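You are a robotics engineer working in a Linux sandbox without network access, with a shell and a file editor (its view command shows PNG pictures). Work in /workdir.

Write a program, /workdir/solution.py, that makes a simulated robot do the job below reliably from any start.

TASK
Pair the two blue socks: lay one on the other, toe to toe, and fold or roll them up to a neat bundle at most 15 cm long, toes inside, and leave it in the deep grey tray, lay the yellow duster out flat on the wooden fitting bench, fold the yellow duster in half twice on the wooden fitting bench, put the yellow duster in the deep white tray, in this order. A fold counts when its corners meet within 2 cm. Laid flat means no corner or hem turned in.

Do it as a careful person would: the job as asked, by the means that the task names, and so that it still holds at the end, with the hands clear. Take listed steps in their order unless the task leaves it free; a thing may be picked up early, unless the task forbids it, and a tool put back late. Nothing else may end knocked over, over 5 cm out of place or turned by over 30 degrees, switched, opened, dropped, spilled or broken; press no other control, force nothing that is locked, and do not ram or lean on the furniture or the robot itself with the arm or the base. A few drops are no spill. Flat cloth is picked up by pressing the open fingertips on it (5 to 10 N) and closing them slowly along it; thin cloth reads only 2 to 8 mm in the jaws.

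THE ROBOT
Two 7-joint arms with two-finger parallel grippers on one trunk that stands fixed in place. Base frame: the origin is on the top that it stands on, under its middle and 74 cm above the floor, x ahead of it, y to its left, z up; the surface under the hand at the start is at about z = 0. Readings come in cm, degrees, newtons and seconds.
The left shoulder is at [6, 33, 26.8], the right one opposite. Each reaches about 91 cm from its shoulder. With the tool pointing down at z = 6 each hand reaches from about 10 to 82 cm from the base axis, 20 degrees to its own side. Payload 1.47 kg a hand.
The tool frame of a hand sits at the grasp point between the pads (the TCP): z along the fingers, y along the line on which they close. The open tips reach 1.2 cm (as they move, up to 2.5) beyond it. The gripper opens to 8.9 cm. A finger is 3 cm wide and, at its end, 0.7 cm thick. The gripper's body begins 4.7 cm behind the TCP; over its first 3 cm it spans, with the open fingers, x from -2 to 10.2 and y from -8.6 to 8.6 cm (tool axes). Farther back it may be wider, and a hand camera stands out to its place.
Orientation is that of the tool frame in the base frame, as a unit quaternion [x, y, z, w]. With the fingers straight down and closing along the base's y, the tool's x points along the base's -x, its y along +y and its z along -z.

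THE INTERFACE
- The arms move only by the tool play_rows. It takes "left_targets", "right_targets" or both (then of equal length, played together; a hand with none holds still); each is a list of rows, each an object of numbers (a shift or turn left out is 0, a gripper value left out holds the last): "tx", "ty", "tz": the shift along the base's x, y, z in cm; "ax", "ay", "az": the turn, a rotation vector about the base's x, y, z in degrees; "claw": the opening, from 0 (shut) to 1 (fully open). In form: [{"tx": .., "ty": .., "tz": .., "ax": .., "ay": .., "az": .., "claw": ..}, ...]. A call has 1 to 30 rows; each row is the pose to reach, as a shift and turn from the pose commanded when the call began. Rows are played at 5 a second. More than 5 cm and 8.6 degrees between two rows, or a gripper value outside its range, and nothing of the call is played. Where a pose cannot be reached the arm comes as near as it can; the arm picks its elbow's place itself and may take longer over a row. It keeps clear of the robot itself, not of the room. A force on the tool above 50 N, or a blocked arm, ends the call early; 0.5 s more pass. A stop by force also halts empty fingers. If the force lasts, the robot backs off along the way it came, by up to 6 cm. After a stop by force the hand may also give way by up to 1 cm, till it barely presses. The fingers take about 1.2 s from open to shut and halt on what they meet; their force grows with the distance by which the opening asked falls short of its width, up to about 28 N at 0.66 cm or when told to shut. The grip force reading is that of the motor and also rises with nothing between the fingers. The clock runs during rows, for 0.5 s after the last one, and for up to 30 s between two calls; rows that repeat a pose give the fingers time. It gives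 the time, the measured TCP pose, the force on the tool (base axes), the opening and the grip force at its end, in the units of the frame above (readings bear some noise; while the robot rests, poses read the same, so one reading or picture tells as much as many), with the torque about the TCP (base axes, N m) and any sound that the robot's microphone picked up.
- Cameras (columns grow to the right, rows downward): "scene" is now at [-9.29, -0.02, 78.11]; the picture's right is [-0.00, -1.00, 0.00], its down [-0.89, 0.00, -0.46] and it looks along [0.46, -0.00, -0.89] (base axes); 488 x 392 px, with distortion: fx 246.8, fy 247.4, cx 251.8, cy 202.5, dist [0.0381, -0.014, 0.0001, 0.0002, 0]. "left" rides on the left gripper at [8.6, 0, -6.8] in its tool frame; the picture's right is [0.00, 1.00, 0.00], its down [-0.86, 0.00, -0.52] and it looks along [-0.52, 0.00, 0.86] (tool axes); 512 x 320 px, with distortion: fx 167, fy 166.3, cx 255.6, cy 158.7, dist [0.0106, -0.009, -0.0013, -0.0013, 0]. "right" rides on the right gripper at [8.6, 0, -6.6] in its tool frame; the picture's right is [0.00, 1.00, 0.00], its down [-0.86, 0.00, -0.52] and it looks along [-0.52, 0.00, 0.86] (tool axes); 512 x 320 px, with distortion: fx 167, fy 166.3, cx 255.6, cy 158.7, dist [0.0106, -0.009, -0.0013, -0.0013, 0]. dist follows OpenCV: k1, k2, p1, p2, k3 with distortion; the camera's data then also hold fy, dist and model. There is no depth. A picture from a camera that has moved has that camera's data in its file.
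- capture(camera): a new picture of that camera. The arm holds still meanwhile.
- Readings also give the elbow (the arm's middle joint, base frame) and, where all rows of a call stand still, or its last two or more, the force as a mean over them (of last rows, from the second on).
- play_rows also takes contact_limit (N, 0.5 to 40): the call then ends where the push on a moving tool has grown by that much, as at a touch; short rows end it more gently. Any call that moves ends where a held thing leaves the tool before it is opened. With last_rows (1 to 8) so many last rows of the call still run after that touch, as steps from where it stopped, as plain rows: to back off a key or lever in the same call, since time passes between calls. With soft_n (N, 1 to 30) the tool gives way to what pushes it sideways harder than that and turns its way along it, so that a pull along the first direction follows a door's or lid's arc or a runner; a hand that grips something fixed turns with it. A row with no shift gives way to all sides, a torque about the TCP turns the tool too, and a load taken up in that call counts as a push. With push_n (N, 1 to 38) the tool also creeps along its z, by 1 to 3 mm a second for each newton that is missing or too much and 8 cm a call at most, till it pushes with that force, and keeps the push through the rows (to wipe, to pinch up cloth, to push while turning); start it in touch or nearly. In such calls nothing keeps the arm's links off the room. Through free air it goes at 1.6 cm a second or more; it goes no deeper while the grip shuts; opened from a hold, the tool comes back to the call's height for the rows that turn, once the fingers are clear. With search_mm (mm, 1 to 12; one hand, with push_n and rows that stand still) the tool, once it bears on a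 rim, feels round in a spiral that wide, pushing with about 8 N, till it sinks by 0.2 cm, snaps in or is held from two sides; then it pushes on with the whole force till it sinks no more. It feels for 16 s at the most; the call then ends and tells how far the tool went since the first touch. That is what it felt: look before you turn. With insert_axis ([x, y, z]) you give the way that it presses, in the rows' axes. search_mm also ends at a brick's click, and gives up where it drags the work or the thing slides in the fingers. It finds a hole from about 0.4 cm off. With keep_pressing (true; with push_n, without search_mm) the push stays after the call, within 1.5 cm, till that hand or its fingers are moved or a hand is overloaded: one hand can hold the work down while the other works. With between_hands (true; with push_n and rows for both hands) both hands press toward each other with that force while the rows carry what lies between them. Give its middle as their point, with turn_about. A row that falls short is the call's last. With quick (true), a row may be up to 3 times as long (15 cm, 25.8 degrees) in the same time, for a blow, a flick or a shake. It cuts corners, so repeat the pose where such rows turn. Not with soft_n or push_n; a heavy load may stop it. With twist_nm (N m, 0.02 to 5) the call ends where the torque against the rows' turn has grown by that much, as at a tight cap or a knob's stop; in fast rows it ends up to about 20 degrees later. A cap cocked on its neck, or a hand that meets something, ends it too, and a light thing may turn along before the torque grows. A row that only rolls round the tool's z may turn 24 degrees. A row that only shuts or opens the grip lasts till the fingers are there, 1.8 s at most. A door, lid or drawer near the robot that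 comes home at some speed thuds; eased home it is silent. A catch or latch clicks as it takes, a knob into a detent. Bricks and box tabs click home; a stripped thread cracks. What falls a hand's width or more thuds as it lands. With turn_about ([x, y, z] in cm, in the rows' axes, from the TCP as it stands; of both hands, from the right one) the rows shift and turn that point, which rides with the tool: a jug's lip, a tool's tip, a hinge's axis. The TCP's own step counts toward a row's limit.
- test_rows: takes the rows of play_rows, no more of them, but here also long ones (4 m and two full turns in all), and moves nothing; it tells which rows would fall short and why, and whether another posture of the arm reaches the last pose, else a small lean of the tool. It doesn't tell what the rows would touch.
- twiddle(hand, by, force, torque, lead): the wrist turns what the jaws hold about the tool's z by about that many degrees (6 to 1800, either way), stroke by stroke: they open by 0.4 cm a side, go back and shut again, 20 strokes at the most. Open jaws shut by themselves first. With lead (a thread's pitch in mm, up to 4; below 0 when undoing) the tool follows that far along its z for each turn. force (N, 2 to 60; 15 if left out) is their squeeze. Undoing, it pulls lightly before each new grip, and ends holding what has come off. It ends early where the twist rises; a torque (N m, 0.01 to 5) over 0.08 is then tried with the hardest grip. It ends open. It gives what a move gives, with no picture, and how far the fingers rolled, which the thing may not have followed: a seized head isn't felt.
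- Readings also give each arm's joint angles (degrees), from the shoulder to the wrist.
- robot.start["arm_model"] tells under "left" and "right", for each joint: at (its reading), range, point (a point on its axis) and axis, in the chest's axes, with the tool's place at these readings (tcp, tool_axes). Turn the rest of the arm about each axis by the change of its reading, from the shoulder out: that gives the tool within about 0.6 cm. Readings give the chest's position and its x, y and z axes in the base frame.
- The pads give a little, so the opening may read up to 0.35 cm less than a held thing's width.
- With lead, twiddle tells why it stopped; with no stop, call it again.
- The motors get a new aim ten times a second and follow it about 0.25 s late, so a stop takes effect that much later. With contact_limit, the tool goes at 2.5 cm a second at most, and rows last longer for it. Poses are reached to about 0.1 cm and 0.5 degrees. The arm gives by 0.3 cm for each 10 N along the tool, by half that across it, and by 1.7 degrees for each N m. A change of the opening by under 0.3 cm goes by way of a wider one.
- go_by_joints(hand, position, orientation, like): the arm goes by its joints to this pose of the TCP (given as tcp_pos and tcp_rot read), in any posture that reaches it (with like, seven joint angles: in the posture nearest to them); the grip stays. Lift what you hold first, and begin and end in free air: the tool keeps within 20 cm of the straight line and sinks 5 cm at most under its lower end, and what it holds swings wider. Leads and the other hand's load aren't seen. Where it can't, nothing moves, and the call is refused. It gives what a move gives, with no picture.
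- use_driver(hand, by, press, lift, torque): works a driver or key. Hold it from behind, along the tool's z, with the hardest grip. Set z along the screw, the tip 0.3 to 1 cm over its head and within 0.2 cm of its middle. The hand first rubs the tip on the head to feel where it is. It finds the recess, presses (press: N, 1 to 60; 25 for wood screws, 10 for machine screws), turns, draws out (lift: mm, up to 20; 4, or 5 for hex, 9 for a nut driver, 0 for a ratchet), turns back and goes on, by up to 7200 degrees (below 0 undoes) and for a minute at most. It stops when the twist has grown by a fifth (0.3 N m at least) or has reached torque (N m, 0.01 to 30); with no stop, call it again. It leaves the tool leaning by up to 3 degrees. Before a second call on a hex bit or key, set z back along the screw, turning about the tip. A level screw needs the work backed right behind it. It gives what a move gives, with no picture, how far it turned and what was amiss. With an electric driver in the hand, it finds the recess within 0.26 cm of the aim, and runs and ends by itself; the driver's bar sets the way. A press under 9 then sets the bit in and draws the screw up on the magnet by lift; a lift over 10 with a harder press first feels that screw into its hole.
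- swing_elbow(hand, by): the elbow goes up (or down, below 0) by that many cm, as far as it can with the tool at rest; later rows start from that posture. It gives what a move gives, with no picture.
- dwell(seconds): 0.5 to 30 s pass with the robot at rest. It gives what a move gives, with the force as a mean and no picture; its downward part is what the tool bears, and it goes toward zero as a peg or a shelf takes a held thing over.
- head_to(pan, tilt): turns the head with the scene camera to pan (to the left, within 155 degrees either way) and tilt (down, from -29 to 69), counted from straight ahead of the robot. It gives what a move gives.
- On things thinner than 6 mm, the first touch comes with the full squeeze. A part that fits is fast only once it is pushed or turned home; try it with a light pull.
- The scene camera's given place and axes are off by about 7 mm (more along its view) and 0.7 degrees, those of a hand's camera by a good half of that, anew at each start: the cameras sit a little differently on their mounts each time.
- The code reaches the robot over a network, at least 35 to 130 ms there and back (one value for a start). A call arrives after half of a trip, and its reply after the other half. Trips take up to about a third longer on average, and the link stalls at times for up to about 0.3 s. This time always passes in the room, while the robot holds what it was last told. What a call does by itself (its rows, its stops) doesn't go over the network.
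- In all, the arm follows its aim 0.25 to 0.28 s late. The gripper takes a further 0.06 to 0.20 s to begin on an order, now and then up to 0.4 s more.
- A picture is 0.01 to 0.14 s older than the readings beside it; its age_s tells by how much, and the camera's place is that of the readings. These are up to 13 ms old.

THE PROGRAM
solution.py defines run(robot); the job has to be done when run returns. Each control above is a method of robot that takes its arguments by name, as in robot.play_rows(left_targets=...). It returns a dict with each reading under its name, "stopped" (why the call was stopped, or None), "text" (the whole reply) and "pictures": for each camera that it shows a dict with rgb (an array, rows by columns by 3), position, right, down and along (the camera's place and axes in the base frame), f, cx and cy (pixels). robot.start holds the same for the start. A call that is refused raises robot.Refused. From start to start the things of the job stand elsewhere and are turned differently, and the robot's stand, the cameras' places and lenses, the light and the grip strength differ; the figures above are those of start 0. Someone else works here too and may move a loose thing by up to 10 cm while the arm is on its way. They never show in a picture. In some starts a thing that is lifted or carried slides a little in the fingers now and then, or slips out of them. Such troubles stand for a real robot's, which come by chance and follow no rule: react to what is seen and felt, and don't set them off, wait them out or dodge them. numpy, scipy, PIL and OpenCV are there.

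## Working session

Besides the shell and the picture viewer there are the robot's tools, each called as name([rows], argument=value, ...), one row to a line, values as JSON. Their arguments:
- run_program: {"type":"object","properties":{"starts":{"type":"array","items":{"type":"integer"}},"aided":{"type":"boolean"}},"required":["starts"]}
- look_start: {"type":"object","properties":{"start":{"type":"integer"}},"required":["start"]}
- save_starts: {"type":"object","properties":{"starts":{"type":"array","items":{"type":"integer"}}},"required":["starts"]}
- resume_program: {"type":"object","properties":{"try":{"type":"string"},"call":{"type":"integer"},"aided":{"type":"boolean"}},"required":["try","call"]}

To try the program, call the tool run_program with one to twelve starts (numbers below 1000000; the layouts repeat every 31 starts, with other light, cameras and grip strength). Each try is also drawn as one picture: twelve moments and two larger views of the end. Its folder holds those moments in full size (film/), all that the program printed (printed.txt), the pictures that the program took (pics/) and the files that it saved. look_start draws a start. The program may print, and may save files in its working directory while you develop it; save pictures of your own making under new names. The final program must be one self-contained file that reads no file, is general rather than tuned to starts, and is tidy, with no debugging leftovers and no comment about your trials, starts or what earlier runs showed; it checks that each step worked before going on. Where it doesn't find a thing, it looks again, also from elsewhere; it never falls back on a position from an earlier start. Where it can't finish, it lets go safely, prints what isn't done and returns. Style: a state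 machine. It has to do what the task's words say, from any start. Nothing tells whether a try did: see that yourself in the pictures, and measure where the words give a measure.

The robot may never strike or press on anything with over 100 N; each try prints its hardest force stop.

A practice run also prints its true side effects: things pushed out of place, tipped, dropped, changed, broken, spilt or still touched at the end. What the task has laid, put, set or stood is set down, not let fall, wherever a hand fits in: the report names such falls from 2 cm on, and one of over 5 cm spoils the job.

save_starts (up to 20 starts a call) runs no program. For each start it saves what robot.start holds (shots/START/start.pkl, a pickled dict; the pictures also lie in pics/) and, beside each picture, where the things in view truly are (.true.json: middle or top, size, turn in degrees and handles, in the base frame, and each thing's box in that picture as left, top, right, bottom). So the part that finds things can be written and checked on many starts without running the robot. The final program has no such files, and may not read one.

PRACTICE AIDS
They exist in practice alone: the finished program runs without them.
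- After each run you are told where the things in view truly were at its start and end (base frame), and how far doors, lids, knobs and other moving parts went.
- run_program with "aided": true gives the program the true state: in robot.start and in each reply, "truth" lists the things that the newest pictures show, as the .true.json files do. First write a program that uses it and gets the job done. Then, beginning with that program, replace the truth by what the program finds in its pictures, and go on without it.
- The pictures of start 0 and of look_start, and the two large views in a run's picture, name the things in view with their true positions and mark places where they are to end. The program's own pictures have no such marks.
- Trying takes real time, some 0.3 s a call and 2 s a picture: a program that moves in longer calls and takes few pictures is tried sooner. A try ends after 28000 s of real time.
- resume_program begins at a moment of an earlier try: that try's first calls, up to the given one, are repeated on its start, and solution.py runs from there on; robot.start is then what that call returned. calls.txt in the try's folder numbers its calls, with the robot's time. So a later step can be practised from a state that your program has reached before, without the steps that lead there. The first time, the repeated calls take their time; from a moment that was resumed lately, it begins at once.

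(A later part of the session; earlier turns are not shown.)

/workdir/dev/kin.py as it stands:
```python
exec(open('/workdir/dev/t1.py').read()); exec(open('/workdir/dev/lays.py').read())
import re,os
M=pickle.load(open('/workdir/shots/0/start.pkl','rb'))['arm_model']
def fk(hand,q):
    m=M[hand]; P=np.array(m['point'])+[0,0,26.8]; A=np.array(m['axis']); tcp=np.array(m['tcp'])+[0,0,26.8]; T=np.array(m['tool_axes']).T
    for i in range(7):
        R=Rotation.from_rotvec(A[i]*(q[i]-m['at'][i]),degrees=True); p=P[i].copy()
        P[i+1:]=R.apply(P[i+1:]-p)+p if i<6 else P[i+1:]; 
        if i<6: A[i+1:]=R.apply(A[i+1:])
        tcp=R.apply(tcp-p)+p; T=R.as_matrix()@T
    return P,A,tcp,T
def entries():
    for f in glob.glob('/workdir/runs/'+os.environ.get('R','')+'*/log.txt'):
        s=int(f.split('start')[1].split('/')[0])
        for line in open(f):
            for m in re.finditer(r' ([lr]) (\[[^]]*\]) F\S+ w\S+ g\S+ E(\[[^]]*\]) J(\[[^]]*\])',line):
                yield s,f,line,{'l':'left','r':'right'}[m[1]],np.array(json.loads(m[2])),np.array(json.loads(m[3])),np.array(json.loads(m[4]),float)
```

```bash
cd /workdir; sed -n 325,540p src/a_geometry.py; sed -n 1,62p src/c_arms.py; cat src/z_run.py
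```

```text
        for _ in range(2):
            arm = Arm.at_joints(hand, joints)
            now, axes = arm.tip - finger_length(0.0) * arm.tool[2], np.array(arm.joint_axes)
            levers = now - np.array([SHOULDER[hand]] * 3 + [arm.elbow, arm.wrist, arm.wrist, arm.flange])
            jacobian = np.hstack([normal(axes, levers) / 100, axes])
            error = np.r_[(tcp - now) / 100, (rotation * Rotation.from_matrix(arm.tool)).as_rotvec()]
            step = least_step(jacobian, error)
            stuck = np.clip(joints + step, *JOINT_RANGE) != joints + step
            joints = np.clip(joints + (least_step(jacobian * ~stuck[:, None], error) if stuck.any() else step), *JOINT_RANGE)
        passed.append(joints)
    return np.array(passed)


class Room:
    """The bench, the walls that may stand along it, the trays on it, and how the arms best keep clear of these."""

    def __init__(self, bench):
        self.bench = bench
        self.trays = {}
        normals = unit(bench.angle + np.arange(4) * 90.0)
        offsets = normals @ bench.centre + np.tile(bench.size / 2, 2)
        back = 1 if offsets[1] > offsets[3] else 3
        right_end = 0 if normals[0, 1] < normals[2, 1] else 2
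        self.wall_normals = normals[[back, right_end]]
        self.wall_offsets = np.maximum(offsets[[back, right_end]], self.wall_normals @ SHOULDER["right"][:2] + Arm.RADII[0] + 0.7)
        self.swivel = {hand: self.best_swivel(hand) for hand in HANDS}
        self.home = {hand: self.aside(hand) for hand in HANDS}
        self.idle = {hand: self.arm(hand, self.home[hand]) for hand in HANDS}

    def best_swivel(self, hand):
        """An elbow that would stand under the shelf is kept swung away from the wall, and any other straight up."""
        under_shelf = self.wall_offsets[0] - SHOULDER[hand][:2] @ self.wall_normals[0] < SHELF_DEPTH + 15.0
        return -SWIVEL * np.sign(self.wall_normals[0, 1]) * under_shelf

    def arm(self, hand, pose):
        return Arm.at_pose(hand, pose, self.swivel[hand] + pose.swivel)

    def aside(self, hand, box=None, other=None):
        """Where an idle hand waits: far to its own side, and clear of a box at which the other arm looks."""
        bearing, reach, swivel = (v.ravel() for v in np.meshgrid(SIGN[hand] * np.arange(-45.0, 61.0, 5.0), np.arange(29.0, 62.0, 2.0), (0.0, SWIVEL)))
        poses = Pose(SHOULDER[hand][:2] + reach[:, None] * unit(bearing), CLEAR, bearing, swivel=swivel)
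        arm = self.arm(hand, poses)
        score = SIGN[hand] * poses.xy[:, 1] - reach - swivel / 3 + 30 * np.minimum(self.clearance(arm), 1.0)
        if box:
            score += 8 * np.minimum(box.distance(poses.xy), 10.0) + 30 * np.minimum(arm.gap(other), 3.0)
        return poses.at(score.argmax())

    def off_trays(self, xy):
        return np.min([tray.distance(xy) for tray in self.trays.values()], axis=0) if self.trays else np.inf

    def off_obstacles(self, xy):
        """How far points of the bench top are from the trays and the robot's own feet."""
        feet = [norm(xy - foot[:2]) - 7.5 for foot in (*SHOULDER.values(), np.zeros(2))]
        return np.minimum(np.min(feet, axis=0), self.off_trays(xy))

    def free(self, xy):
        """How far points are inside the clear part of the bench top."""
        return np.minimum(-self.bench.distance(xy), self.off_obstacles(xy))

    def off_walls(self, arm):
        """How far each part of an arm is from the walls and the shelf. The narrow room under the shelf counts double."""
        gaps = self.wall_offsets - arm.centres[..., :2] @ self.wall_normals.T - arm.radii[:, None]
        before = self.wall_offsets[0] - SHELF_DEPTH - arm.ridge.centres[..., :2] @ self.wall_normals[0]
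        under = SHELF_HEIGHT - arm.ridge.centres[..., 2]
        off_shelf = np.hypot(np.maximum(before, 0.0), np.maximum(under, 0.0)) + np.minimum(np.maximum(before, under), 0.0) - arm.ridge.radii
        return np.concatenate([np.minimum(gaps[..., 0], gaps[..., 1]), 2 * off_shelf], axis=-1)

    def off_rims(self, pose, opening):
        """How far the gripper is from the walls of the trays, be it inside or outside them."""
        points = pose.gripper(opening)
        over = np.maximum(points[..., 2] - TRAY_HEIGHT, 0.0)
        return np.min([np.hypot(tray.distance(points[..., :2]), over).min(axis=-1) for tray in self.trays.values()], axis=0) - 0.5

    def off_robot(self, arm):
        """How far an arm is from the robot's fixed parts."""
        xy = arm.centres[..., :2]
        off_bases = [(norm(xy - base[:2]) - ARM_BASE - arm.radii)[..., Arm.HAND].min(axis=-1) for base in SHOULDER.values()]
        off_shoulder = arm.gap(Balls([SHOULDER[OTHER[arm.hand]]], [SHOULDER_BULK]))
        return np.min([(norm(xy) - MAST - arm.radii).min(axis=-1), off_shoulder, *off_bases], axis=0)

    def clearance(self, arm):
        """The room, in cm, that an arm has left to its own limits, the robot and the walls."""
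        return np.minimum(arm.limits, np.minimum(self.off_walls(arm).min(axis=-1), self.off_robot(arm)))

    def margin(self, hand, pose, alone=False):
        """An arm's clearance at poses, and when it works alone also that to the other arm at home."""
        arm = self.arm(hand, pose)
        return np.minimum(self.clearance(arm), arm.gap(self.idle[OTHER[hand]])) if alone else self.clearance(arm)

    def leaning(self, hand, pose, alone=False):
        """The least extra lean, away from the shoulder or toward it, that brings poses within
        reach, and the margin that they have with it."""
        margin = np.array(self.margin(hand, pose))
        lean, short = np.array(pose.at(...).lean), margin < 0
        if short.any():
            tight, extras = pose.at(short), np.r_[0.0, np.outer((5, 10, 15, 20, 26, 32, 38, 45), (1, -1)).ravel()][:, None]
            leans = tight.lean + extras[..., None] * direction(tight.xy - SHOULDER[hand][:2])
            margins = self.margin(hand, replace(tight, lean=leans))
            pick = np.argmax(np.minimum(margins, 0.0) + (margins >= 0) - np.abs(extras) / 50 - 99 * (norm(leans) > 55), axis=0), range(short.sum())
            lean[short], margin[short] = leans[pick], margins[pick]
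        return lean, self.margin(hand, replace(pose, lean=lean), alone) if alone else margin

    def within_reach(self, hand, pose):
        return replace(pose, lean=self.leaning(hand, pose)[0])

    def eased(self, hand, rows):
        """Rows of poses with a smoothly changing extra lean where they would be out of reach."""
        poses = Pose.stacked(rows)
        if self.margin(hand, poses).min() >= 0:
            return rows
        extras = np.arange(-60.0, 61.0, 5.0)
        leans = poses.lean[:, None] + extras[:, None] * direction(poses.xy - SHOULDER[hand][:2])[:, None]
        margins = self.margin(hand, Pose(poses.xy[:, None], poses.z[:, None], poses.turn[:, None], leans))
        costs = 10 * np.maximum(0.3 - margins, 0.0) + np.abs(extras) / 100 + np.maximum(norm(leans) - 55.0, 0.0)
        change = np.abs(extras[:, None] - extras)
        change = np.where(change <= 10, change ** 2 / 500, np.inf)
        total, origins = np.where(extras == 0, 0.0, np.inf), []
        for cost in costs:
            origins.append((total + change).argmin(axis=1))
            total = (total + change).min(axis=1) + cost
        picks = [(total + np.abs(extras) / 10).argmin()]
        for origin in origins[:0:-1]:
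            picks.append(origin[picks[-1]])
        return [replace(row, lean=lean[pick]) for row, lean, pick in zip(rows, leans, picks[::-1])]

    def rows(self, starts, paths, step):
        """The rows that take the hands along paths, leaning where they have to."""
        leant = {hand: self.within_reach(hand, Pose.stacked(path)) for hand, path in paths.items()}
        rows = in_rows(starts, {hand: map(leant[hand].at, range(len(path))) for hand, path in paths.items()}, step)
        return in_rows(starts, {hand: self.eased(hand, rows[hand]) for hand in rows}, 4.8, 8.3)

    def ease_of(self, starts, paths):
        """How well one hand or both can follow paths: zero at best, and far below where they cannot."""
        rows = {hand: Pose.stacked(rows) for hand, rows in self.rows(starts, paths, 4.0).items()}
        scores = [6 * min(self.margin(hand, poses, alone=len(rows) == 1).min(), 0.0) - norm(poses.lean).max() / 30 for hand, poses in rows.items()]
        if len(rows) == 2:
            scores.append(self.apart(rows).min() - 2.0)
        return min(scores)

    def apart(self, poses):
        """The gap between the two arms at their poses."""
        return self.arm("left", poses["left"]).gap(self.arm("right", poses["right"]))

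    def postures(self, hand, pose, opening):
        """The sets of joint angles with which an arm takes a pose."""
        sets = self.arm(hand, pose).joints()
        usable = in_range(sets) >= min(in_range(sets).max(), 4.0)
        return np.array([follow(hand, joints, [pose], opening)[0] for joints in sets[usable]])

    def cramp(self, hand, starts, ends, other):
        """How cramped moves by the joints are: near zero for a short one through free air."""
        arm = Arm.at_joints(hand, sweep(starts, ends))
        first, last = arm.tip[..., :1, :], arm.tip[..., -1:, :]
        bow, gaps = norm(arm.tip - sweep(first[..., 0, :], last[..., 0, :])), arm.gap(other)
        sag = np.maximum(np.minimum(first, last)[..., 2] - 3.0, CLEAR - 2.0) - arm.tip[..., 2]
        others = np.stack([1.0 - self.off_robot(arm), 2.5 - gaps, (8.0 - gaps) / 30, (bow - 16.0) / 2, sag], -1)
        lacks = np.maximum(np.concatenate([1.0 - self.off_walls(arm), others], -1), 0.0)
        beyond_ends = np.maximum(lacks - sweep(lacks[..., 0, :], lacks[..., -1, :]), 0.0)
        return (beyond_ends + lacks / 4).sum(axis=(-1, -2)) + np.abs(ends - starts).max(axis=-1) / 400

    def stops(self, hand, z, roll):
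        """Roomy postures by way of which an arm may travel."""
        bearing, reach, swivel = (v.ravel() for v in np.meshgrid(SIGN[hand] * np.arange(-90.0, 61.0, 15.0), np.arange(29.0, 70.0, 8.0), (-30.0, 0.0, 30.0)))
        arm = Arm.at_pose(hand, Pose(SHOULDER[hand][:2] + reach[:, None] * unit(bearing), z, bearing + roll), swivel)
        sets = arm.joints()
        return sets[(self.clearance(arm) > 0.5) & (in_range(sets) > 4.0)]

    def route(self, hand, start, ends, other):
        """The least cramped way from a posture to one of several, direct or with one or two stops: its cramp and its postures."""
        backward = 0.5 * (ends[:, 1] < 0) * (self.swivel[hand] != 0)        # from there the elbow would rise on the way out
        direct = self.cramp(hand, start, ends, other) + backward
        ways = [(direct.min(), [ends[direct.argmin()]])]
        if direct.min() > 2 * STOP:
            z = max(Arm.at_joints(hand, np.array([start, ends[0]])).tip[:, 2].min(), CLEAR)
            stops = self.stops(hand, z, np.clip(SIGN[hand] * (start[6] + ends[0, 6]) / 2, -140.0, 140.0))
            out, onward = self.cramp(hand, start, stops, other) + STOP, self.cramp(hand, stops[:, None], ends, other) + backward
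            end, onward = ends[onward.argmin(axis=1)], onward.min(axis=1)
            ways += [(out[i] + onward[i], [stops[i], end[i]]) for i in np.argsort(out + onward)[:1]]
            if min(cramp for cramp, _ in ways) > 4 * STOP:
                i, j = (v.ravel() for v in np.meshgrid(np.argsort(out)[:16], np.argsort(onward)[:16]))
                total = out[i] + self.cramp(hand, stops[i], stops[j], other) + STOP + onward[j]
                ways += [(total[k], [stops[i[k]], stops[j[k]], end[j[k]]]) for k in np.argsort(total)[:1]]
        return min(ways, key=lambda way: way[0])


def sweep(start, end):
    """Evenly spaced steps from start to end, along a new axis before the last."""
    return start[..., None, :] + (end - start)[..., None, :] * np.linspace(0.0, 1.0, 15)[:, None]


def in_rows(starts, paths, step, most_swing=7.8):
    """Paths cut into rows of step cm at most, so that both hands pass their poses together."""
    rows = {hand: [] for hand in paths}
    for goals in zip(*paths.values()):
        goals, count = dict(zip(paths, goals)), 1
        for hand, goal in goals.items():
            swing = np.hypot(goal.turn - starts[hand].turn, norm(goal.lean - starts[hand].lean))
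            way = norm(goal.tcp(0.0) - starts[hand].tcp(0.0))
            count = max(count, int(np.ceil(way / step)), int(np.ceil(swing / most_swing)))
        for hand, goal in goals.items():
            rows[hand] += [starts[hand].toward(goal, k / count) for k in range(1, count + 1)]
        starts = goals
    return rows


def unwound(hand, pose):
    """The same pose with its turn counted so that the wrist is not rolled past its stop."""
    return replace(pose, turn=pose.turn + wrap(pose.roll(hand)) - pose.roll(hand))


def by_finger(xy, z, side, turn, tilt, opening):
    """The pose that has the finger on one side at a place, and higher than the other by a tilt."""
    cos, sin = unit(tilt)
    return Pose(xy - side * cos * opening / 2, z - sin * opening / 2, turn, side * tilt)


# --------------------------------------------------------------------------------------------
# Arms
# --------------------------------------------------------------------------------------------

PRESS = 0.45                # how far a pinch presses beyond the first touch
EMPTY = 0.15                # shut jaws that read less hold nothing


class Arms:
    """Moves, pinches and looks with either hand or both. Paths are given as {hand: [Pose, ...]}."""

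    def __init__(self, robot):
        self.robot = robot
        self.room = None
        self.reading = robot.start
        self.aim = {hand: self.measured(hand) for hand in HANDS}
        self.opening = {hand: OPEN for hand in HANDS}
        self.leeway = 0.0       # how much of the arms' safety margin may be used up
        self.mount_errors = {hand: [] for hand in HANDS}

    def measured(self, hand):
        return np.array(self.reading[hand + "_tcp_pos"], float), Rotation.from_quat(self.reading[hand + "_tcp_rot"])

    def joints(self, hand):
        return np.array(self.reading[hand + "_joint angles"], float)

    def arm(self, hand):
        return Arm.at_joints(hand, self.joints(hand))

    def force(self, hand):
        return np.array(self.reading.get(hand + "_mean force", self.reading[hand + "_ft_force"]), float)

    def width(self, hand):
        return float(self.reading[hand + "_gripper_width"])

    def holds(self, hand):
        return self.opening[hand] == 0.0

    def pose(self, hand):
        """The pose that a hand was told to take, with its turn counted the way that its wrist is wound."""
        pose = Pose.of_tool(*self.aim[hand], self.opening[hand])
        return replace(pose, turn=wrap(pose.turn, pose.turn - pose.roll(hand) + SIGN[hand] * self.joints(hand)[6]))

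    def poses(self):
        return {hand: self.pose(hand) for hand in HANDS}

    def move(self, control, goals, **arguments):
        """Calls one of the robot's controls and returns why it stopped short of the goals, if it did."""
        try:
            self.reading = control(**arguments)
        except self.robot.Refused as refusal:
            raise NoWay(f"a move was refused: {refusal}")
        stopped = self.reading["stopped"]
        for hand in set(HANDS) - set(goals):
            if norm(self.measured(hand)[0] - self.aim[hand][0]) > 0.8:
                self.aim[hand] = self.measured(hand)
        for hand, goal in goals.items():
            position, rotation = self.measured(hand)
            miss = norm(position - goal.tcp(self.opening[hand]))
            astray = stopped or miss > 0.8 or np.degrees((rotation * goal.rotation().inv()).magnitude()) > 3


def run(robot):
    job = Job(robot)
    state, attempts, setbacks = job.survey, Counter(), []
    while state:
        name = state.__name__
        attempts[name] += 1
        if attempts[name] > ATTEMPTS.get(name, np.inf) or len(setbacks) > SETBACKS:
            print(f"Giving up at {name}." + (f" Last setback: {setbacks[-1]}." if setbacks else ""))
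            break
        try:
            state = state()
            job.arms.leeway = 0.0
        except (Setback, ValueError) as setback:
            setbacks.append(setback)
            if isinstance(setback, NoWay) and state == job.inspection:
                job.arms.leeway = min(job.arms.leeway + 1.0, 3.0)
            job.put_down()
            state = job.inspection
    undone = [*STEPS[job.done:], *dict.fromkeys(job.flaws)]
    print("Not done: " + "; ".join(undone) + "." if undone else "The job is done.")
```

```bash
cd /workdir; cat dev/tail.py dev/hooks.py dev/lab.py dev/build.sh; echo ------; cat dev/e16.py; echo -----; cat dev/t_dry.py; echo ----; cat dev/rep.py; cat dev/ll.sh dev/lg.sh
```

```text
# ---- development aids ----
import os, time
np.set_printoptions(precision=2, suppress=True, linewidth=200)
START = int(os.getcwd().split('start')[-1].split('_')[0])
def log(*a):
    with open('log.txt','a') as f: print(*a,file=f)
class Spy:
    def __init__(s, robot):
        s.r=robot; s.start=robot.start; s.Refused=robot.Refused; s.n=0; s.truth=robot.start.get('truth'); s.t=0
    def __getattr__(s,name):
        def call(**k):
            t=time.time(); r=getattr(s.r,name)(**k); s.n+=1; s.t=r.get('time_s',s.t)
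            hs=[h for h in HANDS if h+'_targets' in k or k.get('hand')==h]
            n=max([len(k.get(h+'_targets',[])) for h in HANDS])
            log(f"[{s.n}] {name} {n or ''} r{time.time()-t:.0f} t{r.get('time_s','')} {(r.get('stopped') or '')[:90]} {' '.join(r.get('pictures',{}))}", *[f"{h[0]} {r.get(h+'_tcp_pos')} F{r.get(h+'_ft_force')} w{r.get(h+'_gripper_width')} g{r.get(h+'_gripper_force')} E{np.round(r.get(h+'_elbow',0)).astype(int).tolist()} J{np.round(r.get(h+'_joint angles',0)).astype(int).tolist()} M{r.get(h+'_wrist_torque')}".replace(', ',',') for h in hs])
            if name=='go_by_joints': log('     like',np.round(k['like']).astype(int).tolist())
            s.live=r.get('truth')
            if name=='capture' and isinstance(r.get('truth'),list):
                s.truth=r['truth']
                for t in r['truth']:
                    if 'own_corners' in t and t['name'][:4] in WATCH: log('     T',t['name'][:4],t['own_corners'],'top',t['top_z'],'open',t['lies_open'])
            return r
        return call
WATCH=['blue','yell']
_pic=Arms.picture
def _picture(self,camera):
    v=_pic(self,camera); v.tag=f'{self.robot.n:03d}'
    import pickle; os.makedirs('views',exist_ok=True)
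    pickle.dump(dict(v.__dict__,rgb=np.clip(v.rgb+0.5,0,255).astype(np.uint8),blocked=np.packbits(v.blocked)),open(f'views/{v.tag}_{camera}_{NOTE[0]}.pkl','wb')); return v
Arms.picture=_picture
NOTE=['']
def note(t): NOTE[0]=t; log('==',t)
real_run=globals().get('run')
def run(robot):
    import traceback
    r=Spy(robot); log('start',START,time.ctime())
    try: main(r)
    except Exception as e: log(traceback.format_exc()); print('EXC',repr(e)[:100])
    log('end',time.ctime())
def V(*a): return np.array(a,float)

def true_room(T):
    b=[t for t in T if 'bench' in t['name']][0]; R=Room(Box(V(*b['top'][:2]),b['yaw'],V(134,78)))
    for t in T:
        if 'tray' in t['name']: R.trays[t['name'].split()[1]]=Box(V(*t.get('centre',t.get('top'))[:2]),t['yaw'],V(21,20))
    return R

import traceback, json
LAST=['']; FORCE=[None]; PEEK=[True]
STAGE={'stack_socks':1,'fold_toes':2,'fold_heels':3,'stow_socks':4,'fold_in_half':1,'fold_in_quarter':2,'stow_duster':3}
def hook(name):
    f=getattr(Job,name)
    def g(J):
        if name.startswith('inspect'): note(f'{name}{STAGE.get(LAST[0],0) if (name[8:]=="socks")==("sock" in LAST[0] or LAST[0] in("fold_toes","fold_heels")) else 0}')
        else: note(name); LAST[0]=name
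        t=time.process_time()
        try: nxt=f(J)
        except Exception as e:
            log('SETBACK',e)
            if not isinstance(e,Setback): log(traceback.format_exc())
            raise
        log('CPU %.1f'%(time.process_time()-t))
        if name=='survey' and 'truth' in J.arms.robot.start:
            R=known_room()[0]; log('ROOM',J.room.wall_offsets-R.wall_offsets,[(k,round(float(norm(t.centre-R.trays[k].centre)),1)) for k,t in J.room.trays.items() if k in R.trays])
        if name=='inspect_duster' and J.spread and nxt==J.spread_duster: log('SPREAD',J.spread.centre,heading(J.spread.ahead),J.spread.height)
        if name.startswith('inspect') and FORCE[0]: nxt=FORCE[0](J,nxt)
        return nxt
    g.__name__=name; setattr(Job,name,g)
for _n in [*ATTEMPTS,'inspect_socks','inspect_duster']: hook(_n)
_find=Job.find
def find(J,name):
    S=_find(J,name)
    if name=='duster' and J.folds: log('AX',(S[0].box.centre.round(1).tolist(),round(float(S[0].box.angle),1),round(float(heading(J.folds[-1])),1),round(float(heading(J.folds[0])),1),round(float(J.hem),1),round(float(J.side),1)))
    log('SEEN',[(round(s.area),s.box.size.round(1).tolist(),round(float(norm(s.outline[::3,None]-s.outline[::3]).max()),1)) for s in S]); return S
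Job.find=find
_ft=Job.find_tray
def find_tray(J,name):
    old=NOTE[0]; NOTE[0]='tray'
    try: t=_ft(J,name)
    finally: NOTE[0]=old
    log('TRAY',name,t.centre.round(1),t.angle); return t
Job.find_tray=find_tray
_scoop,_open=Arms.scoop,Arms.open_from
def peek(): return PEEK[0] and any(k in NOTE[0] for k in('stow_duster','quarter','test'))
def scoop(A,grips,*a):
    _scoop(A,grips,*a); log('HELD',*[A.width(h) for h in grips])
    if peek(): A.picture(next(iter(grips)))
def open_from(A,hand,*a):
    if peek(): A.picture(hand)
    _open(A,hand,*a)
    if peek(): A.picture(hand)
Arms.scoop,Arms.open_from=scoop,open_from
def setvar(v):
    log('VAR',v)
    for k,x in v.items():
        if isinstance(x,dict): globals()[k].__dict__.update(x)
        else: globals()[k]=x
def known_room():
    o=json.load(open('/workdir/dev/rooms.json'))[str(START%31)]; B=lambda b:Box(V(*b[0]),b[1],V(*b[2]))
    R=Room(B(o['bench'])); R.trays={k:B(t) for k,t in o['trays'].items()}; return R,Box(V(*o['duster']),0.,V(24,24))
def true_corners(r): return V(*[t for t in r.truth if 'duster' in t['name']][0]['own_corners'])
def look(J,tag='look'):
    note(tag); J.shapes=J.find('duster'); return J.shapes[0]
def frame(J):
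    sh=J.shapes[0]; v,u=(unit(wrap(sh.box.angle,heading(f),90.)) for f in J.folds); J.folds=[v,u]; return u,v
def report(J,r,tag,fresh=True):
    if fresh: look(J)
    u,v=frame(J); c=true_corners(r)
    if not hasattr(J,'order'):
        i=c[:,2].argmin(); s=1 if c[(i+1)%4,2]<c[i-1,2] else -1; J.order=[(i+s*k)%4 for k in range(4)]
    c=c[J.order]; e=c[1:,:2]-c[0,:2]; f=lambda a:','.join('%.1f'%x for x in a); top=[t for t in r.truth if 'duster' in t['name']][0]['top_z']
    m=norm(c[:,None,:2]-c[:,:2]).max()
    log('R',tag,'m%.1f'%m,'u',f(e@u),'v',f(e@v),'z',f(c[:,2]),'top',top,'size',f(J.shapes[0].extent(u)),'area',round(J.shapes[0].area)); return m
def setup(r,run='031'):
    PEEK[0]=False; J=Job(r); R,_=known_room(); J.room=J.arms.room=R; J.find_tray=lambda n:R.trays[n]
    J.arms.opening={h:min(J.arms.width(h),OPEN) for h in HANDS}
    ax=[eval(l[3:]) for l in open(f'/workdir/runs/{run}_start{START}/log.txt') if l.startswith('AX')]; a=[x for x in ax if abs(wrap(x[2]-x[3]))>20][0]
    J.hem,J.side=a[4:]; J.second=unit(a[2]); J.folds=[unit(a[3]),J.second]; J.places['duster']=Box(V(*a[0]),a[1],V(16,16)); J.half=Box(V(*ax[0][0]),a[2],V(30,15))
    return J
def one_hand(J,xy,turns,opening,leans=(np.zeros(2),),z=0.):
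    opts=[]
    for h,t,l in product(HANDS,turns,leans):
        g=unwound(h,Pose(xy,z,t,l)); opts.append((min(J.room.margin(h,g,alone=True),1)+3*min(J.room.off_rims(g,opening),0.2)-norm(l)/100-abs(g.roll(h))/500-norm(J.arms.pose(h).xy-xy)/200-abs(J.arms.pose(h).turn-g.turn)/600,h,g))
    return best(opts)[1:]
def mid(J,r,way,off=(0,0),jaws=8.8,press=0.6,back=0.3,shut=0.,pace=0.9,wide=None,pics=True):
    A=J.arms; u,v=frame(J); sh=J.shapes[0]; d=direction(u*way[0]+v*way[1]); note('mid')
    h,g=one_hand(J,sh.box.centre+u*off[0]+v*off[1],[heading(d)+90,heading(d)-90],jaws); A.travel({h:g},{h:jaws}); z=A.touch({h:g},2.6)[h]; p=replace(g,z=max(z-press,0.03))
    ws=[jaws,*np.linspace(jaws,shut,2+int(jaws/pace)),shut,shut]; A.run_jaws({h:[p]*len(ws)},ws); F=A.force(h)[2]; w=A.width(h); A.picture(h)
    A.glide({h:[p.shifted(up=2),p.shifted(up=12)]},1.5); A.picture(h); c=true_corners(r); w2=A.width(h)
    A.glide({h:[p.shifted(d*3,12),p.shifted(up=12)]},3.)
    z2=A.touch({h:g},3.5)[h]; A.picture(h); A.set_jaws({h:replace(g,z=z2-back)},wide or jaws); A.picture(h); A.glide({h:[replace(g,z=4.),replace(g,z=11.)]},2.)
    log('MID z%.2f F%.0f w%.2f>%.2f z2 %.2f hang'%(z,F,w,w2,z2),c[J.order,2]); return report(J,r,f'mid{way}{off} j{jaws} p{press} b{back}')
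def main(r): exec(open('/workdir/dev/steps.py').read(),globals(),dict(r=r))
#!/bin/bash
cd /workdir; cat src/[a-z]_*.py "$@" > solution.py; python -m py_compile solution.py && wc -l solution.py
------
def main(r):
    import json
    Q=eval(open('/workdir/dev/plan.txt').read())[START]
    setvar(Q.pop(0)); global FRESH_STARTS
    FRESH_STARTS=99
    for k in ATTEMPTS: ATTEMPTS[k]+=3
    quarters=[0]
    def force(J,nxt):
        if nxt==J.fold_in_quarter and Q and 'REDO1' in Q[0]:
            del Q[0]['REDO1']; log('FORCED restart from half'); J.hem=99; return J.inspect_duster
        if nxt==J.fold_in_half and quarters[0]:
            if not Q or r.t>800: return None
            setvar(Q.pop(0)); quarters[0]=0
        if nxt==J.fold_in_quarter: quarters[0]=1
        if nxt==J.stow_duster and globals().get('REDO2'):
            globals()['REDO2']=0; log('FORCED restart from quarter'); J.hem=99; return J.inspect_duster
        if nxt is None and Q and r.t<680: return J.lift_out_duster
        if nxt and r.t>950 or (quarters[0] and not Q and nxt in(J.lift_out_duster,J.drag_duster,J.spread_duster)): return None
        return nxt
    FORCE[0]=force; real_run(r)
-----
exec(open('/workdir/dev/fake.py').read())
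import time,traceback
shift_since=lambda *a:np.zeros(2); tray_gone=lambda *a:False
def poly(P):
    g=Grid(P.mean(0),30.,0.1); m=np.zeros(g.points.shape[:2],np.uint8); cv2.fillPoly(m,[((P-g.origin)/0.1).round().astype(np.int32)[:,::-1]],1); return Shape(g,m>0,np.ones_like(m,bool))
def things(l,name):
    out={}
    for k in [l]+[x for x in map(int,os.listdir('/workdir/shots')) if x%31==l and x!=l]:
        for c in('scene','left','right'):
            for t in json.load(open(f'/workdir/shots/{k}/pics/000_{c}.true.json'))['things']:
                if name in t['name']: out[tuple(np.round(np.array(t['centre'][:2])/2))]=np.array(t['own_corners'])[:,:2]
    return list(out.values())
def fit(A,B):
    a,b=A.mean(0),B.mean(0); U,_,V=np.linalg.svd((A-a).T@(B-b)); return lambda P:(P-a)@(U@V)+b
v=pv(views(0,'*inspect_socks0*','028')[0]); S0=cloth_in(v,is_blue,v.position[:2],half=45.); T0=things(0,'sock')[0]; S0=min(S0,key=lambda s:norm(s.centre-T0.mean(0)))
if os.environ.get('SW'): Room.best_swivel=lambda s,h:float(os.environ['SW'])*(h=='right')
_clear=Arms.clear
def clear(A,hand,Q,alone):
    ok=_clear(A,hand,Q,alone); who=sys._getframe(1).f_code.co_name
    if not ok.all() and os.environ.get('V') and (who!='safe_rows' or not ok[0]):
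        a=Arm.at_joints(hand,Q); g=A.room.off_walls(a); d=g-np.minimum(A.room.off_walls(A.arm(hand))-.2,-.6); i,b=np.unravel_index(d.argmin(),d.shape); gap=a.gap(A.arm(OTHER[hand]))
        P=Arm.at_joints(hand,Q[i]).pose(0.)
        print('   ',who,[sys._getframe(k).f_code.co_name for k in range(2,6)][-3:],hand,f'rows{len(Q)} first{ok.argmin()} worst{i} ball{b} {g[i,b]:.1f} nominal{A.room.off_walls(A.room.arm(hand,P))[b]:.1f} other{gap.min():.1f} sw{A.arm(hand).swivel():.0f}>{a.swivel()[i]:.0f}',A.joints(hand)[:4].round(),Q[i,:4].round(),P.xy.round(),round(P.z),P.lean.round(),"O",A.pose(OTHER[hand]).xy.round(),A.joints(OTHER[hand]).round(),A.room.arm(hand,P).gap(A.room.idle[OTHER[hand]]).round(1),round(A.pose(hand).roll(hand)))
    return ok
Arms.clear=clear
_se=Arms.set_elbow
def se(A,h): n=A.robot.swings; _se(A,h); A.robot.elbows=getattr(A.robot,'elbows',0)+A.robot.swings-n
Arms.set_elbow=se
_feel=Arms.feel
def feel(A,goals,step,force):
    if len(goals)==2 and step==0.2:
        g0=norm(A.pose('left').xy-A.pose('right').xy); g1=norm(goals['left'].xy-goals['right'].xy); goals={h:A.pose(h).toward(g,max((27.6-g0)/(g1-g0),0.01)) for h,g in goals.items()}
    return _feel(A,goals,step,force)
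Arms.feel=feel
_pf=plan_flap
def plan_flap(*a):
    p=_pf(*a)
    if p[0]<float(os.environ.get('F',-3)) and os.environ.get('V'):
        R,f=a[:2]; h,g,goal=p[1:]; rows=Pose.stacked(R.rows({h:g},{h:fold_path(g,goal,f.height,f.lean)},4.)[h]); arm=R.arm(h,rows)
        print('    flap',round(p[0],1),h,g.xy.round(),goal.round(),'rims %.1f lim %.1f wall %.1f robot %.1f idle %.1f'%(R.off_rims(replace(g,lean=a[3]*8),f.opening),arm.limits.min(),R.off_walls(arm).min(),R.off_robot(arm).min(),arm.gap(R.idle[OTHER[h]]).min()),R.home['right'].xy.round(),R.home['right'].swivel)
    return p
_ph=plan_halving
def plan_halving(*a):
    p=_ph(*a); out.append('H%.1f'%p[0]); return p
_pt=plan_transfer
def plan_transfer(R,*a):
    p=_pt(R,*a); m=[min(R.margin(p[0],q,alone=True),R.off_rims(q,8.8)) for q in p[1:]]
    if min(m)<0.3 or norm(p[1].lean)>1: out.append('T%.1f,%.1f l%d'%(*m,norm(p[1].lean)))
    return p
for l in list(map(int,sys.argv[1:])) or range(31):
    r=Fake(l,False); J=Job(r); R=J.room=J.arms.room=r.room=layout(l); A=J.arms; A.travel({}); A.picture=lambda c:None; out=[]; cpu=time.time()
    def find_tray(n): A.look(replace(R.trays[n],size=R.trays[n].size+4)); return R.trays[n]
    J.find_tray=find_tray
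    def step(name,sh,only=None):
        def find(n): b=Box.around(np.vstack([s.outline for s in sh])); A.look(replace(b,size=b.size+5)); return sh
        J.find=find; r.worst={}; nm='look'
        try:
            nxt=getattr(J,'inspect_'+name)(); nm=nxt and nxt.__name__
            if nxt and not nm.startswith('insp'): nxt()
            bad={k:x for k,x in r.worst.items() if x<{'wall':-.3,'clear':-1,'range':2}[k]}
            if bad: out.append(f'{nm} {bad}'.replace("'",''))
            return nm
        except Setback as e: out.append(f'{nm} !{e}'); J.put_down(); return nm
    for k in('white','grey'): R.trays.setdefault(k,Box(R.bench.centre+unit(R.bench.angle)*-52,0.,np.full(2,20.)))
    socks=[poly(fit(T0,T)(S0.outline)) for T in things(l,'sock')[:2]]
    if len(socks)==2:
        if step('socks',socks)=='draw_sock':
            try: J.stack_socks()
            except Setback as e: out.append(f'stack !{e}'); J.put_down()
        if J.stack:
            low=J.stack.lower; J.leg=low.leg; step('socks',[low.shape])
            for L in(22.,12.): step('socks',[poly(Box(low.cuff-low.leg*L/2,heading(low.leg),np.array([L,10.])).corners())])
            step('socks',[poly(Box(R.trays['grey'].centre,R.trays['grey'].angle,np.array([12,10.])).corners())])
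    else: out.append('NOSOCKS')
    fs=sorted(f for f in glob.glob('/workdir/runs/0[23]*/views/*inspect_duster0*') if int(f.split('start')[1].split('/')[0])%31==l); seq=[]
    for f in fs[::max(len(fs)//5,1)][:5]:
        v=pv(f); sh=J.patches(v,'duster',v.position[:2])
        if sh and sh[0].whole: J.folds=[]; J.areas=[]; seq.append(step('duster',sh))
    if not fs:
        v=pv(views(0,'*inspect_duster0*','028')[0]); sh=cloth_in(v,is_yellow,v.position[:2],half=45.)[0]; step('duster',[poly(sh.outline-sh.centre+R.duster['centre'][:2])])
    J.sites=J.sites or Sites(R); i=J.sites.score.argmax(); sp=J.spread or Spread(0,0,J.sites.centre[i],J.sites.ahead[i],J.sites.across[i]); J.folds=[]
    for c,a in((sp.centre,sp.ahead),(J.sites.centre[i],J.sites.ahead[i])):
        step('duster',[poly(Box(c,heading(a),np.array([28.2,29.8])).corners())])
        if not J.folds: out.append('NOFOLD'); continue
        step('duster',[poly(replace(J.places['duster'],size=np.array(J.halving.half.size+[.7,.5])).corners())])
        if len(J.folds)<2: continue
        step('duster',[poly(Box(J.places['duster'].centre,heading(J.folds[0]),np.array(J.halving.half.size[::-1]/[1,2]+[.5,1.4])).corners())])
    print(l,int(R.swivel['right']),f'cpu{time.time()-cpu:.0f} sw{r.swings} el{getattr(r,"elbows",0)}',' | '.join(out),flush=True)
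----
import sys,glob,json,re,numpy as np,os
# rep.py RUN [starts]: one block per start with the true measures at each inspection
run=sys.argv[1]; only=os.environ.get('ONLY','')
dirs=sorted(glob.glob(f'/workdir/runs/{run}_start*'),key=lambda d:int(d.split('start')[1]))
N=lambda v:np.linalg.norm(v,axis=-1)
for d in dirs:
    s=int(d.split('start')[1])
    if sys.argv[2:] and str(s) not in sys.argv[2:]: continue
    out=[]; blue=[]; yell=None; state=''; t=0
    for line in open(d+'/log.txt'):
        if line.startswith('=='): state=line[3:].strip()
        elif line.startswith('['):
            m=re.search(r' t([\d.]+)',line); t=m[1] if m else t
            if 'capture' in line: blue=[]
        elif line.startswith('     T'):
            c=np.array(json.loads(line[12:line.index(' top')])); top,op=float(line.split()[-3]),float(line.split()[-1])
            if 'T blue' in line: blue.append((c,top))
            else: yell=(c,top,op)
        elif line.startswith('SEEN'):
            seen=eval(line[5:]); sz='+'.join(f'{a}:{b[0]}x{b[1]}'+(f'/{c}' if 'socks' in state and state[-1]>'2' else '') for a,b,c in seen)
            if 'socks' in state and len(blue)==2 and state[-1]!='0' and only!='d':
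                a,b=blue[0][0][:,:2],blue[1][0][:,:2]
                if state[-1]=='1':
                    if blue[0][0][:,2].mean()>blue[1][0][:,2].mean(): lo=1
                    else: lo=0
                a,b=blue[lo][0][:,:2],blue[1-lo][0][:,:2]
                o=a[2:].mean(0); w=(a[2]-a[3])/N(a[2]-a[3]); l=np.array([-w[1],w[0]]); l*=np.sign(l@(a[0]+b[0]-2*o)) if state[-1]<'3' else np.sign(-l[0]*w[1]+l[1]*w[0])*hand
                if state[-1]=='1': hand=np.sign(-l[0]*w[1]+l[1]*w[0])
                f=lambda p:'(%.1f,%.1f)'%((p-o)@l,(p-o)@w)
                x=f'S{state[-1]} {sz}'
                if state[-1]=='1': x+=f' toe{f(b[0]-a[0]+o)} cuff{f(b[2:].mean(0))}'
                else: x+=f' T{f(a[0])}{f(b[0])}'
                if state[-1]>'2': x+=f' H{f(a[1])}'
                out.append(x)
            elif 'duster' in state and yell and only!='s':
                c=yell[0][:,:2]; D=N(c[:,None]-c); k=state[-1]
                if k=='0': out.append(f'D0 {yell[2]}'+(f' {sz}' if yell[2]>.9 else ''))
                elif k=='1': out.append(f'D1 {sz} m'+','.join(f'{x:.1f}' for x in np.sort(D[np.triu_indices(4,1)])[:2]))
                else:
                    if k=='2': order=np.argsort(yell[0][:,2])
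                    a=np.radians((ax[1]-ax[2]+45)%90-45+ax[2]); u=np.array([np.cos(a),np.sin(a)]); v=np.array([-u[1],u[0]]); v*=np.sign(v@(c.mean(0)-ax[0])); e=c[order[1:]]-c[order[0]]
                    out.append(f'D{k} {sz} m{D.max():.1f} u'+','.join(f'{x:.1f}' for x in e@u)+' v'+','.join(f'{x:.1f}' for x in e@v)+f' top{yell[1]}')
        elif line.startswith('VAR ') and line[4]=='{':
            v=eval(line[4:]); t_=[]
            for k,x in v.items():
                if only=='d' and k not in('HALVED','QUARTERED','REDO1','REDO2') or only=='s' and k in('HALVED','QUARTERED','REDO1','REDO2'): continue
                t_.append(k[:4]+':'+(','.join(f'{a[0]}{b}' for a,b in x.items() if a not in('wipe','height','jaws')) if isinstance(x,dict) else str(x)))
            if t_ and not os.environ.get('NOVAR'): out.append('\n   '+' '.join(t_))
        elif line.startswith('FORCED') and only!='s': out.append('FORCED')
        elif line.startswith('AX'): ax=eval(line[3:])
        elif line.startswith('SETBACK'): out.append(f'!{state}: {line[8:70].strip()}')
        elif line.startswith('ROOM') and os.environ.get('ROOM'): out.append(line.strip().replace('np.float64',''))
        elif re.match(r'\w*Error',line): out.append(line.strip()[:90])
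    print(s,f'(L{s%31},{t}s)',' | '.join(out))
#!/bin/bash
# newest run: result lines, and its pictures
cd /workdir; d=$(ls -d runs/*_start* | tail -1); grep -E '^([A-Z]+ |Trace|  File|\w*Error|start|end|\w*Setback|NoWay)' $d/log.txt | grep -vE '^(AX|SEEN|CPU)' | cut -c1-200
[ -n "$1" ] && R=$(basename $d | cut -c1-3) S=${S:-0.6} python dev/v_raw.py $1 "${d##*start}:${2:-*_*}"
#!/bin/bash
# lg.sh START [run]: compact log of the newest run of that start
d=$(ls -d /workdir/runs/${2:-*}_start$1 | tail -1)
sed -E 's/stopped in row//; s/; the c[a-z ]*  r/ r/; s/np.float64//g; s/array//g; s/([0-9]\.[0-9][0-9])[0-9]+/\1/g; s/play_rows/P/; s/the force on the tool changed by as much as was asked[^[]* ([lr]) \[/touch \1 [/' $d/log.txt | cut -c1-${W:-220}
```

```bash
cd /workdir; cp -r src src_v8; dev/build.sh; V=1 python dev/t_dry.py 1 30 2>&1 | tail -30; cat dev/fake.py; cat dev/sub.py; nproc
```

```text
2069 solution.py
    flap -10.8 left [25. 68.] [50. 67.] rims -0.5 lim 3.6 wall 2.6 robot 22.2 idle 39.3 [ 35. -38.] 25.0
    safe_rows ['glide', 'fold_in_half', 'step'] right rows10 first0 worst3 ball1 -1.1 nominal0.2 other7.6 sw-2>-3 [ 55. -16.  -6. 162.] [ 50. -15. -13. 154.] [ 31. -14.] 7 [-4. -3.] O [31. 14.] [ 40. -12.  -2. 160.  -1.  32. 114.] 29.3 25
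1 0 cpu10 sw63 el0 H-0.4 | fold_in_half !an arm would touch something | H-0.0 | H-0.0
    flap -4.0 left [ 20. -21.] [ 38. -14.] rims 31.0 lim 14.4 wall 19.1 robot 0.7 idle 3.4 [ 33. -43.] 0.0
    flap -32.7 right [ 25. -34.] [ 43. -26.] rims 44.3 lim -2.4 wall 4.1 robot 3.9 idle 38.1 [ 33. -43.] 0.0
    swing ['sight', 'fold_in_half', 'step'] right rows15 first14 worst14 ball8 -0.7 nominal-0.7 other25.7 sw-0>-0 [ 36. -19.  -0. 114.] [-17. -42.  -0. 174.] [ 34. -42.] 11 [14. -4.] O [21. 58.] [-60. -28.   0. 160.   0.  48.   0.] 37.6 -101
    safe_rows ['glide', 'travel', 'sight'] right rows7 first0 worst3 ball1 -4.2 nominal2.4 other30.1 sw-2>-17 [ 35. -26.  -2. 124.] [ 27. -47. -17. 157.] [ 36. -32.] 20 [10. -7.] O [21. 58.] [-60. -28.   0. 160.   0.  48.   0.] 37.2 -96
    swing ['sight', 'fold_in_half', 'step'] right rows15 first14 worst14 ball8 -0.7 nominal-0.7 other25.7 sw-0>-0 [ 36. -19.  -0. 114.] [-17. -42.  -0. 174.] [ 34. -42.] 11 [14. -4.] O [21. 58.] [-60. -28.   0. 160.   0.  48.   0.] 37.6 -101
    safe_rows ['glide', 'travel', 'sight'] right rows7 first0 worst3 ball1 -4.2 nominal2.4 other30.1 sw-2>-17 [ 35. -26.  -2. 124.] [ 27. -47. -17. 157.] [ 36. -32.] 20 [10. -7.] O [21. 58.] [-60. -28.   0. 160.   0.  48.   0.] 37.2 -96
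30 0 cpu8 sw40 el0 H-1.8 | H-0.8 | fold_in_half !an arm would touch something | NOFOLD | H-0.8 | fold_in_half !an arm would touch something | NOFOLD
exec(open('/workdir/dev/kin.py').read())
class Fake:
    """kinematic stand-in with the min-norm follower"""
    class Refused(Exception): pass
    def __init__(s,start,verbose=True):
        s.start=dict(pickle.load(open(f'/workdir/shots/{start}/start.pkl','rb'))); s.r=dict(s.start); s.verbose=verbose; s.rows=s.swings=0; s.room=None; s.worst={}; s.t=0
    def put(s,hand,J):
        a=Arm.at_joints(hand,J); s.r[hand+'_tcp_pos']=list(a.tip-finger_length(0.)*a.tool[2]); s.r[hand+'_tcp_rot']=list(Rotation.from_matrix(a.tool).inv().as_quat()); s.r[hand+'_joint angles']=list(J)
    def watch(s,hand,Q):
        a=Arm.at_joints(hand,Q)
        for k,x in(('wall',s.room.off_walls(a).min()),('clear',s.room.clearance(a).min()),('range',in_range(Q).min())): s.worst[k]=min(s.worst.get(k,9),round(float(x),1))
    def go_by_joints(s,hand,position,orientation,like):
        if s.verbose: print('swing',hand,np.round(position),np.round(like))
        p=Pose.of_tool(np.array(position),Rotation.from_quat(orientation),0.); q=follow(hand,np.array(like),[p]*3,0.)[-1]
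        Q=sweep(np.array(s.r[hand+'_joint angles']),q); t=Arm.at_joints(hand,Q).tip
        if norm(t[-1]-raised(p.xy,p.z))>0.5: raise s.Refused('out of reach')
        if norm(t-sweep(t[0],t[-1])).max()>22 or t[:,2].min()<min(t[0,2],t[-1,2])-5: raise s.Refused('bow')
        s.watch(hand,Q); s.t+=1+np.abs(Q[-1]-Q[0]).max()/60
        s.put(hand,q); s.swings+=1; return dict(s.r,stopped=None)
    def play_rows(s,**k):
        for hand in HANDS:
            if hand+'_targets' in k:
                T=k[hand+'_targets']; assert len(T)<=30; prev=(np.zeros(3),Rotation.identity()); P=[]
                for t in T:
                    cur=(np.array([t['tx'],t['ty'],t['tz']]),Rotation.from_rotvec([t['ax'],t['ay'],t['az']],degrees=True))
                    assert norm(cur[0]-prev[0])<5 and np.degrees((cur[1]*prev[1].inv()).magnitude())<8.6,(norm(cur[0]-prev[0]),np.degrees((cur[1]*prev[1].inv()).magnitude())); prev=cur
                    P.append(Pose.of_tool(np.array(s.r[hand+'_tcp_pos'])+cur[0],cur[1]*Rotation.from_quat(s.r[hand+'_tcp_rot']),0.))
                Q=follow(hand,np.array(s.r[hand+'_joint angles']),P,0.); s.watch(hand,Q); s.put(hand,Q[-1])
                s.r[hand+'_gripper_width']=max(T[-1]['claw']*OPEN,0.8); s.rows+=len(T)
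        s.t+=0.7+len(T)/5
        return dict(s.r,stopped=None)
    def swing_elbow(s,hand,by):
        q=np.array(s.r[hand+'_joint angles']); a=Arm.at_joints(hand,q); p=a.pose(0.); w=a.swivel(); z=a.elbow[2]+by; s.elbows=getattr(s,'elbows',0)+1
        for _ in range(40):
            w+=2*np.sign(w)*-np.sign(by); S=Arm.at_pose(hand,p,w).joints(); n=follow(hand,S[np.abs(S-q).max(1).argmin()],[p],0.)[0]
            if np.abs(n-q).max()>60: break
            q=n
            if (Arm.at_joints(hand,q).elbow[2]-z)*by>0: break
        s.put(hand,q); return dict(s.r,stopped=None)
def sub(f,a,b,n=1):
    f='/workdir/src/'+f if '/' not in f else f
    s=open(f).read(); assert s.count(a)>=1,(f,a); open(f,'w').write(s.replace(a,b) if n==0 else s.replace(a,b,n))
def cut(f,a,b,new):
    f='/workdir/src/'+f if '/' not in f else f
    s=open(f).read(); i=s.index(a); j=s.index(b,i) if b else len(s); open(f,'w').write(s[:i]+new+s[j:])
2
```

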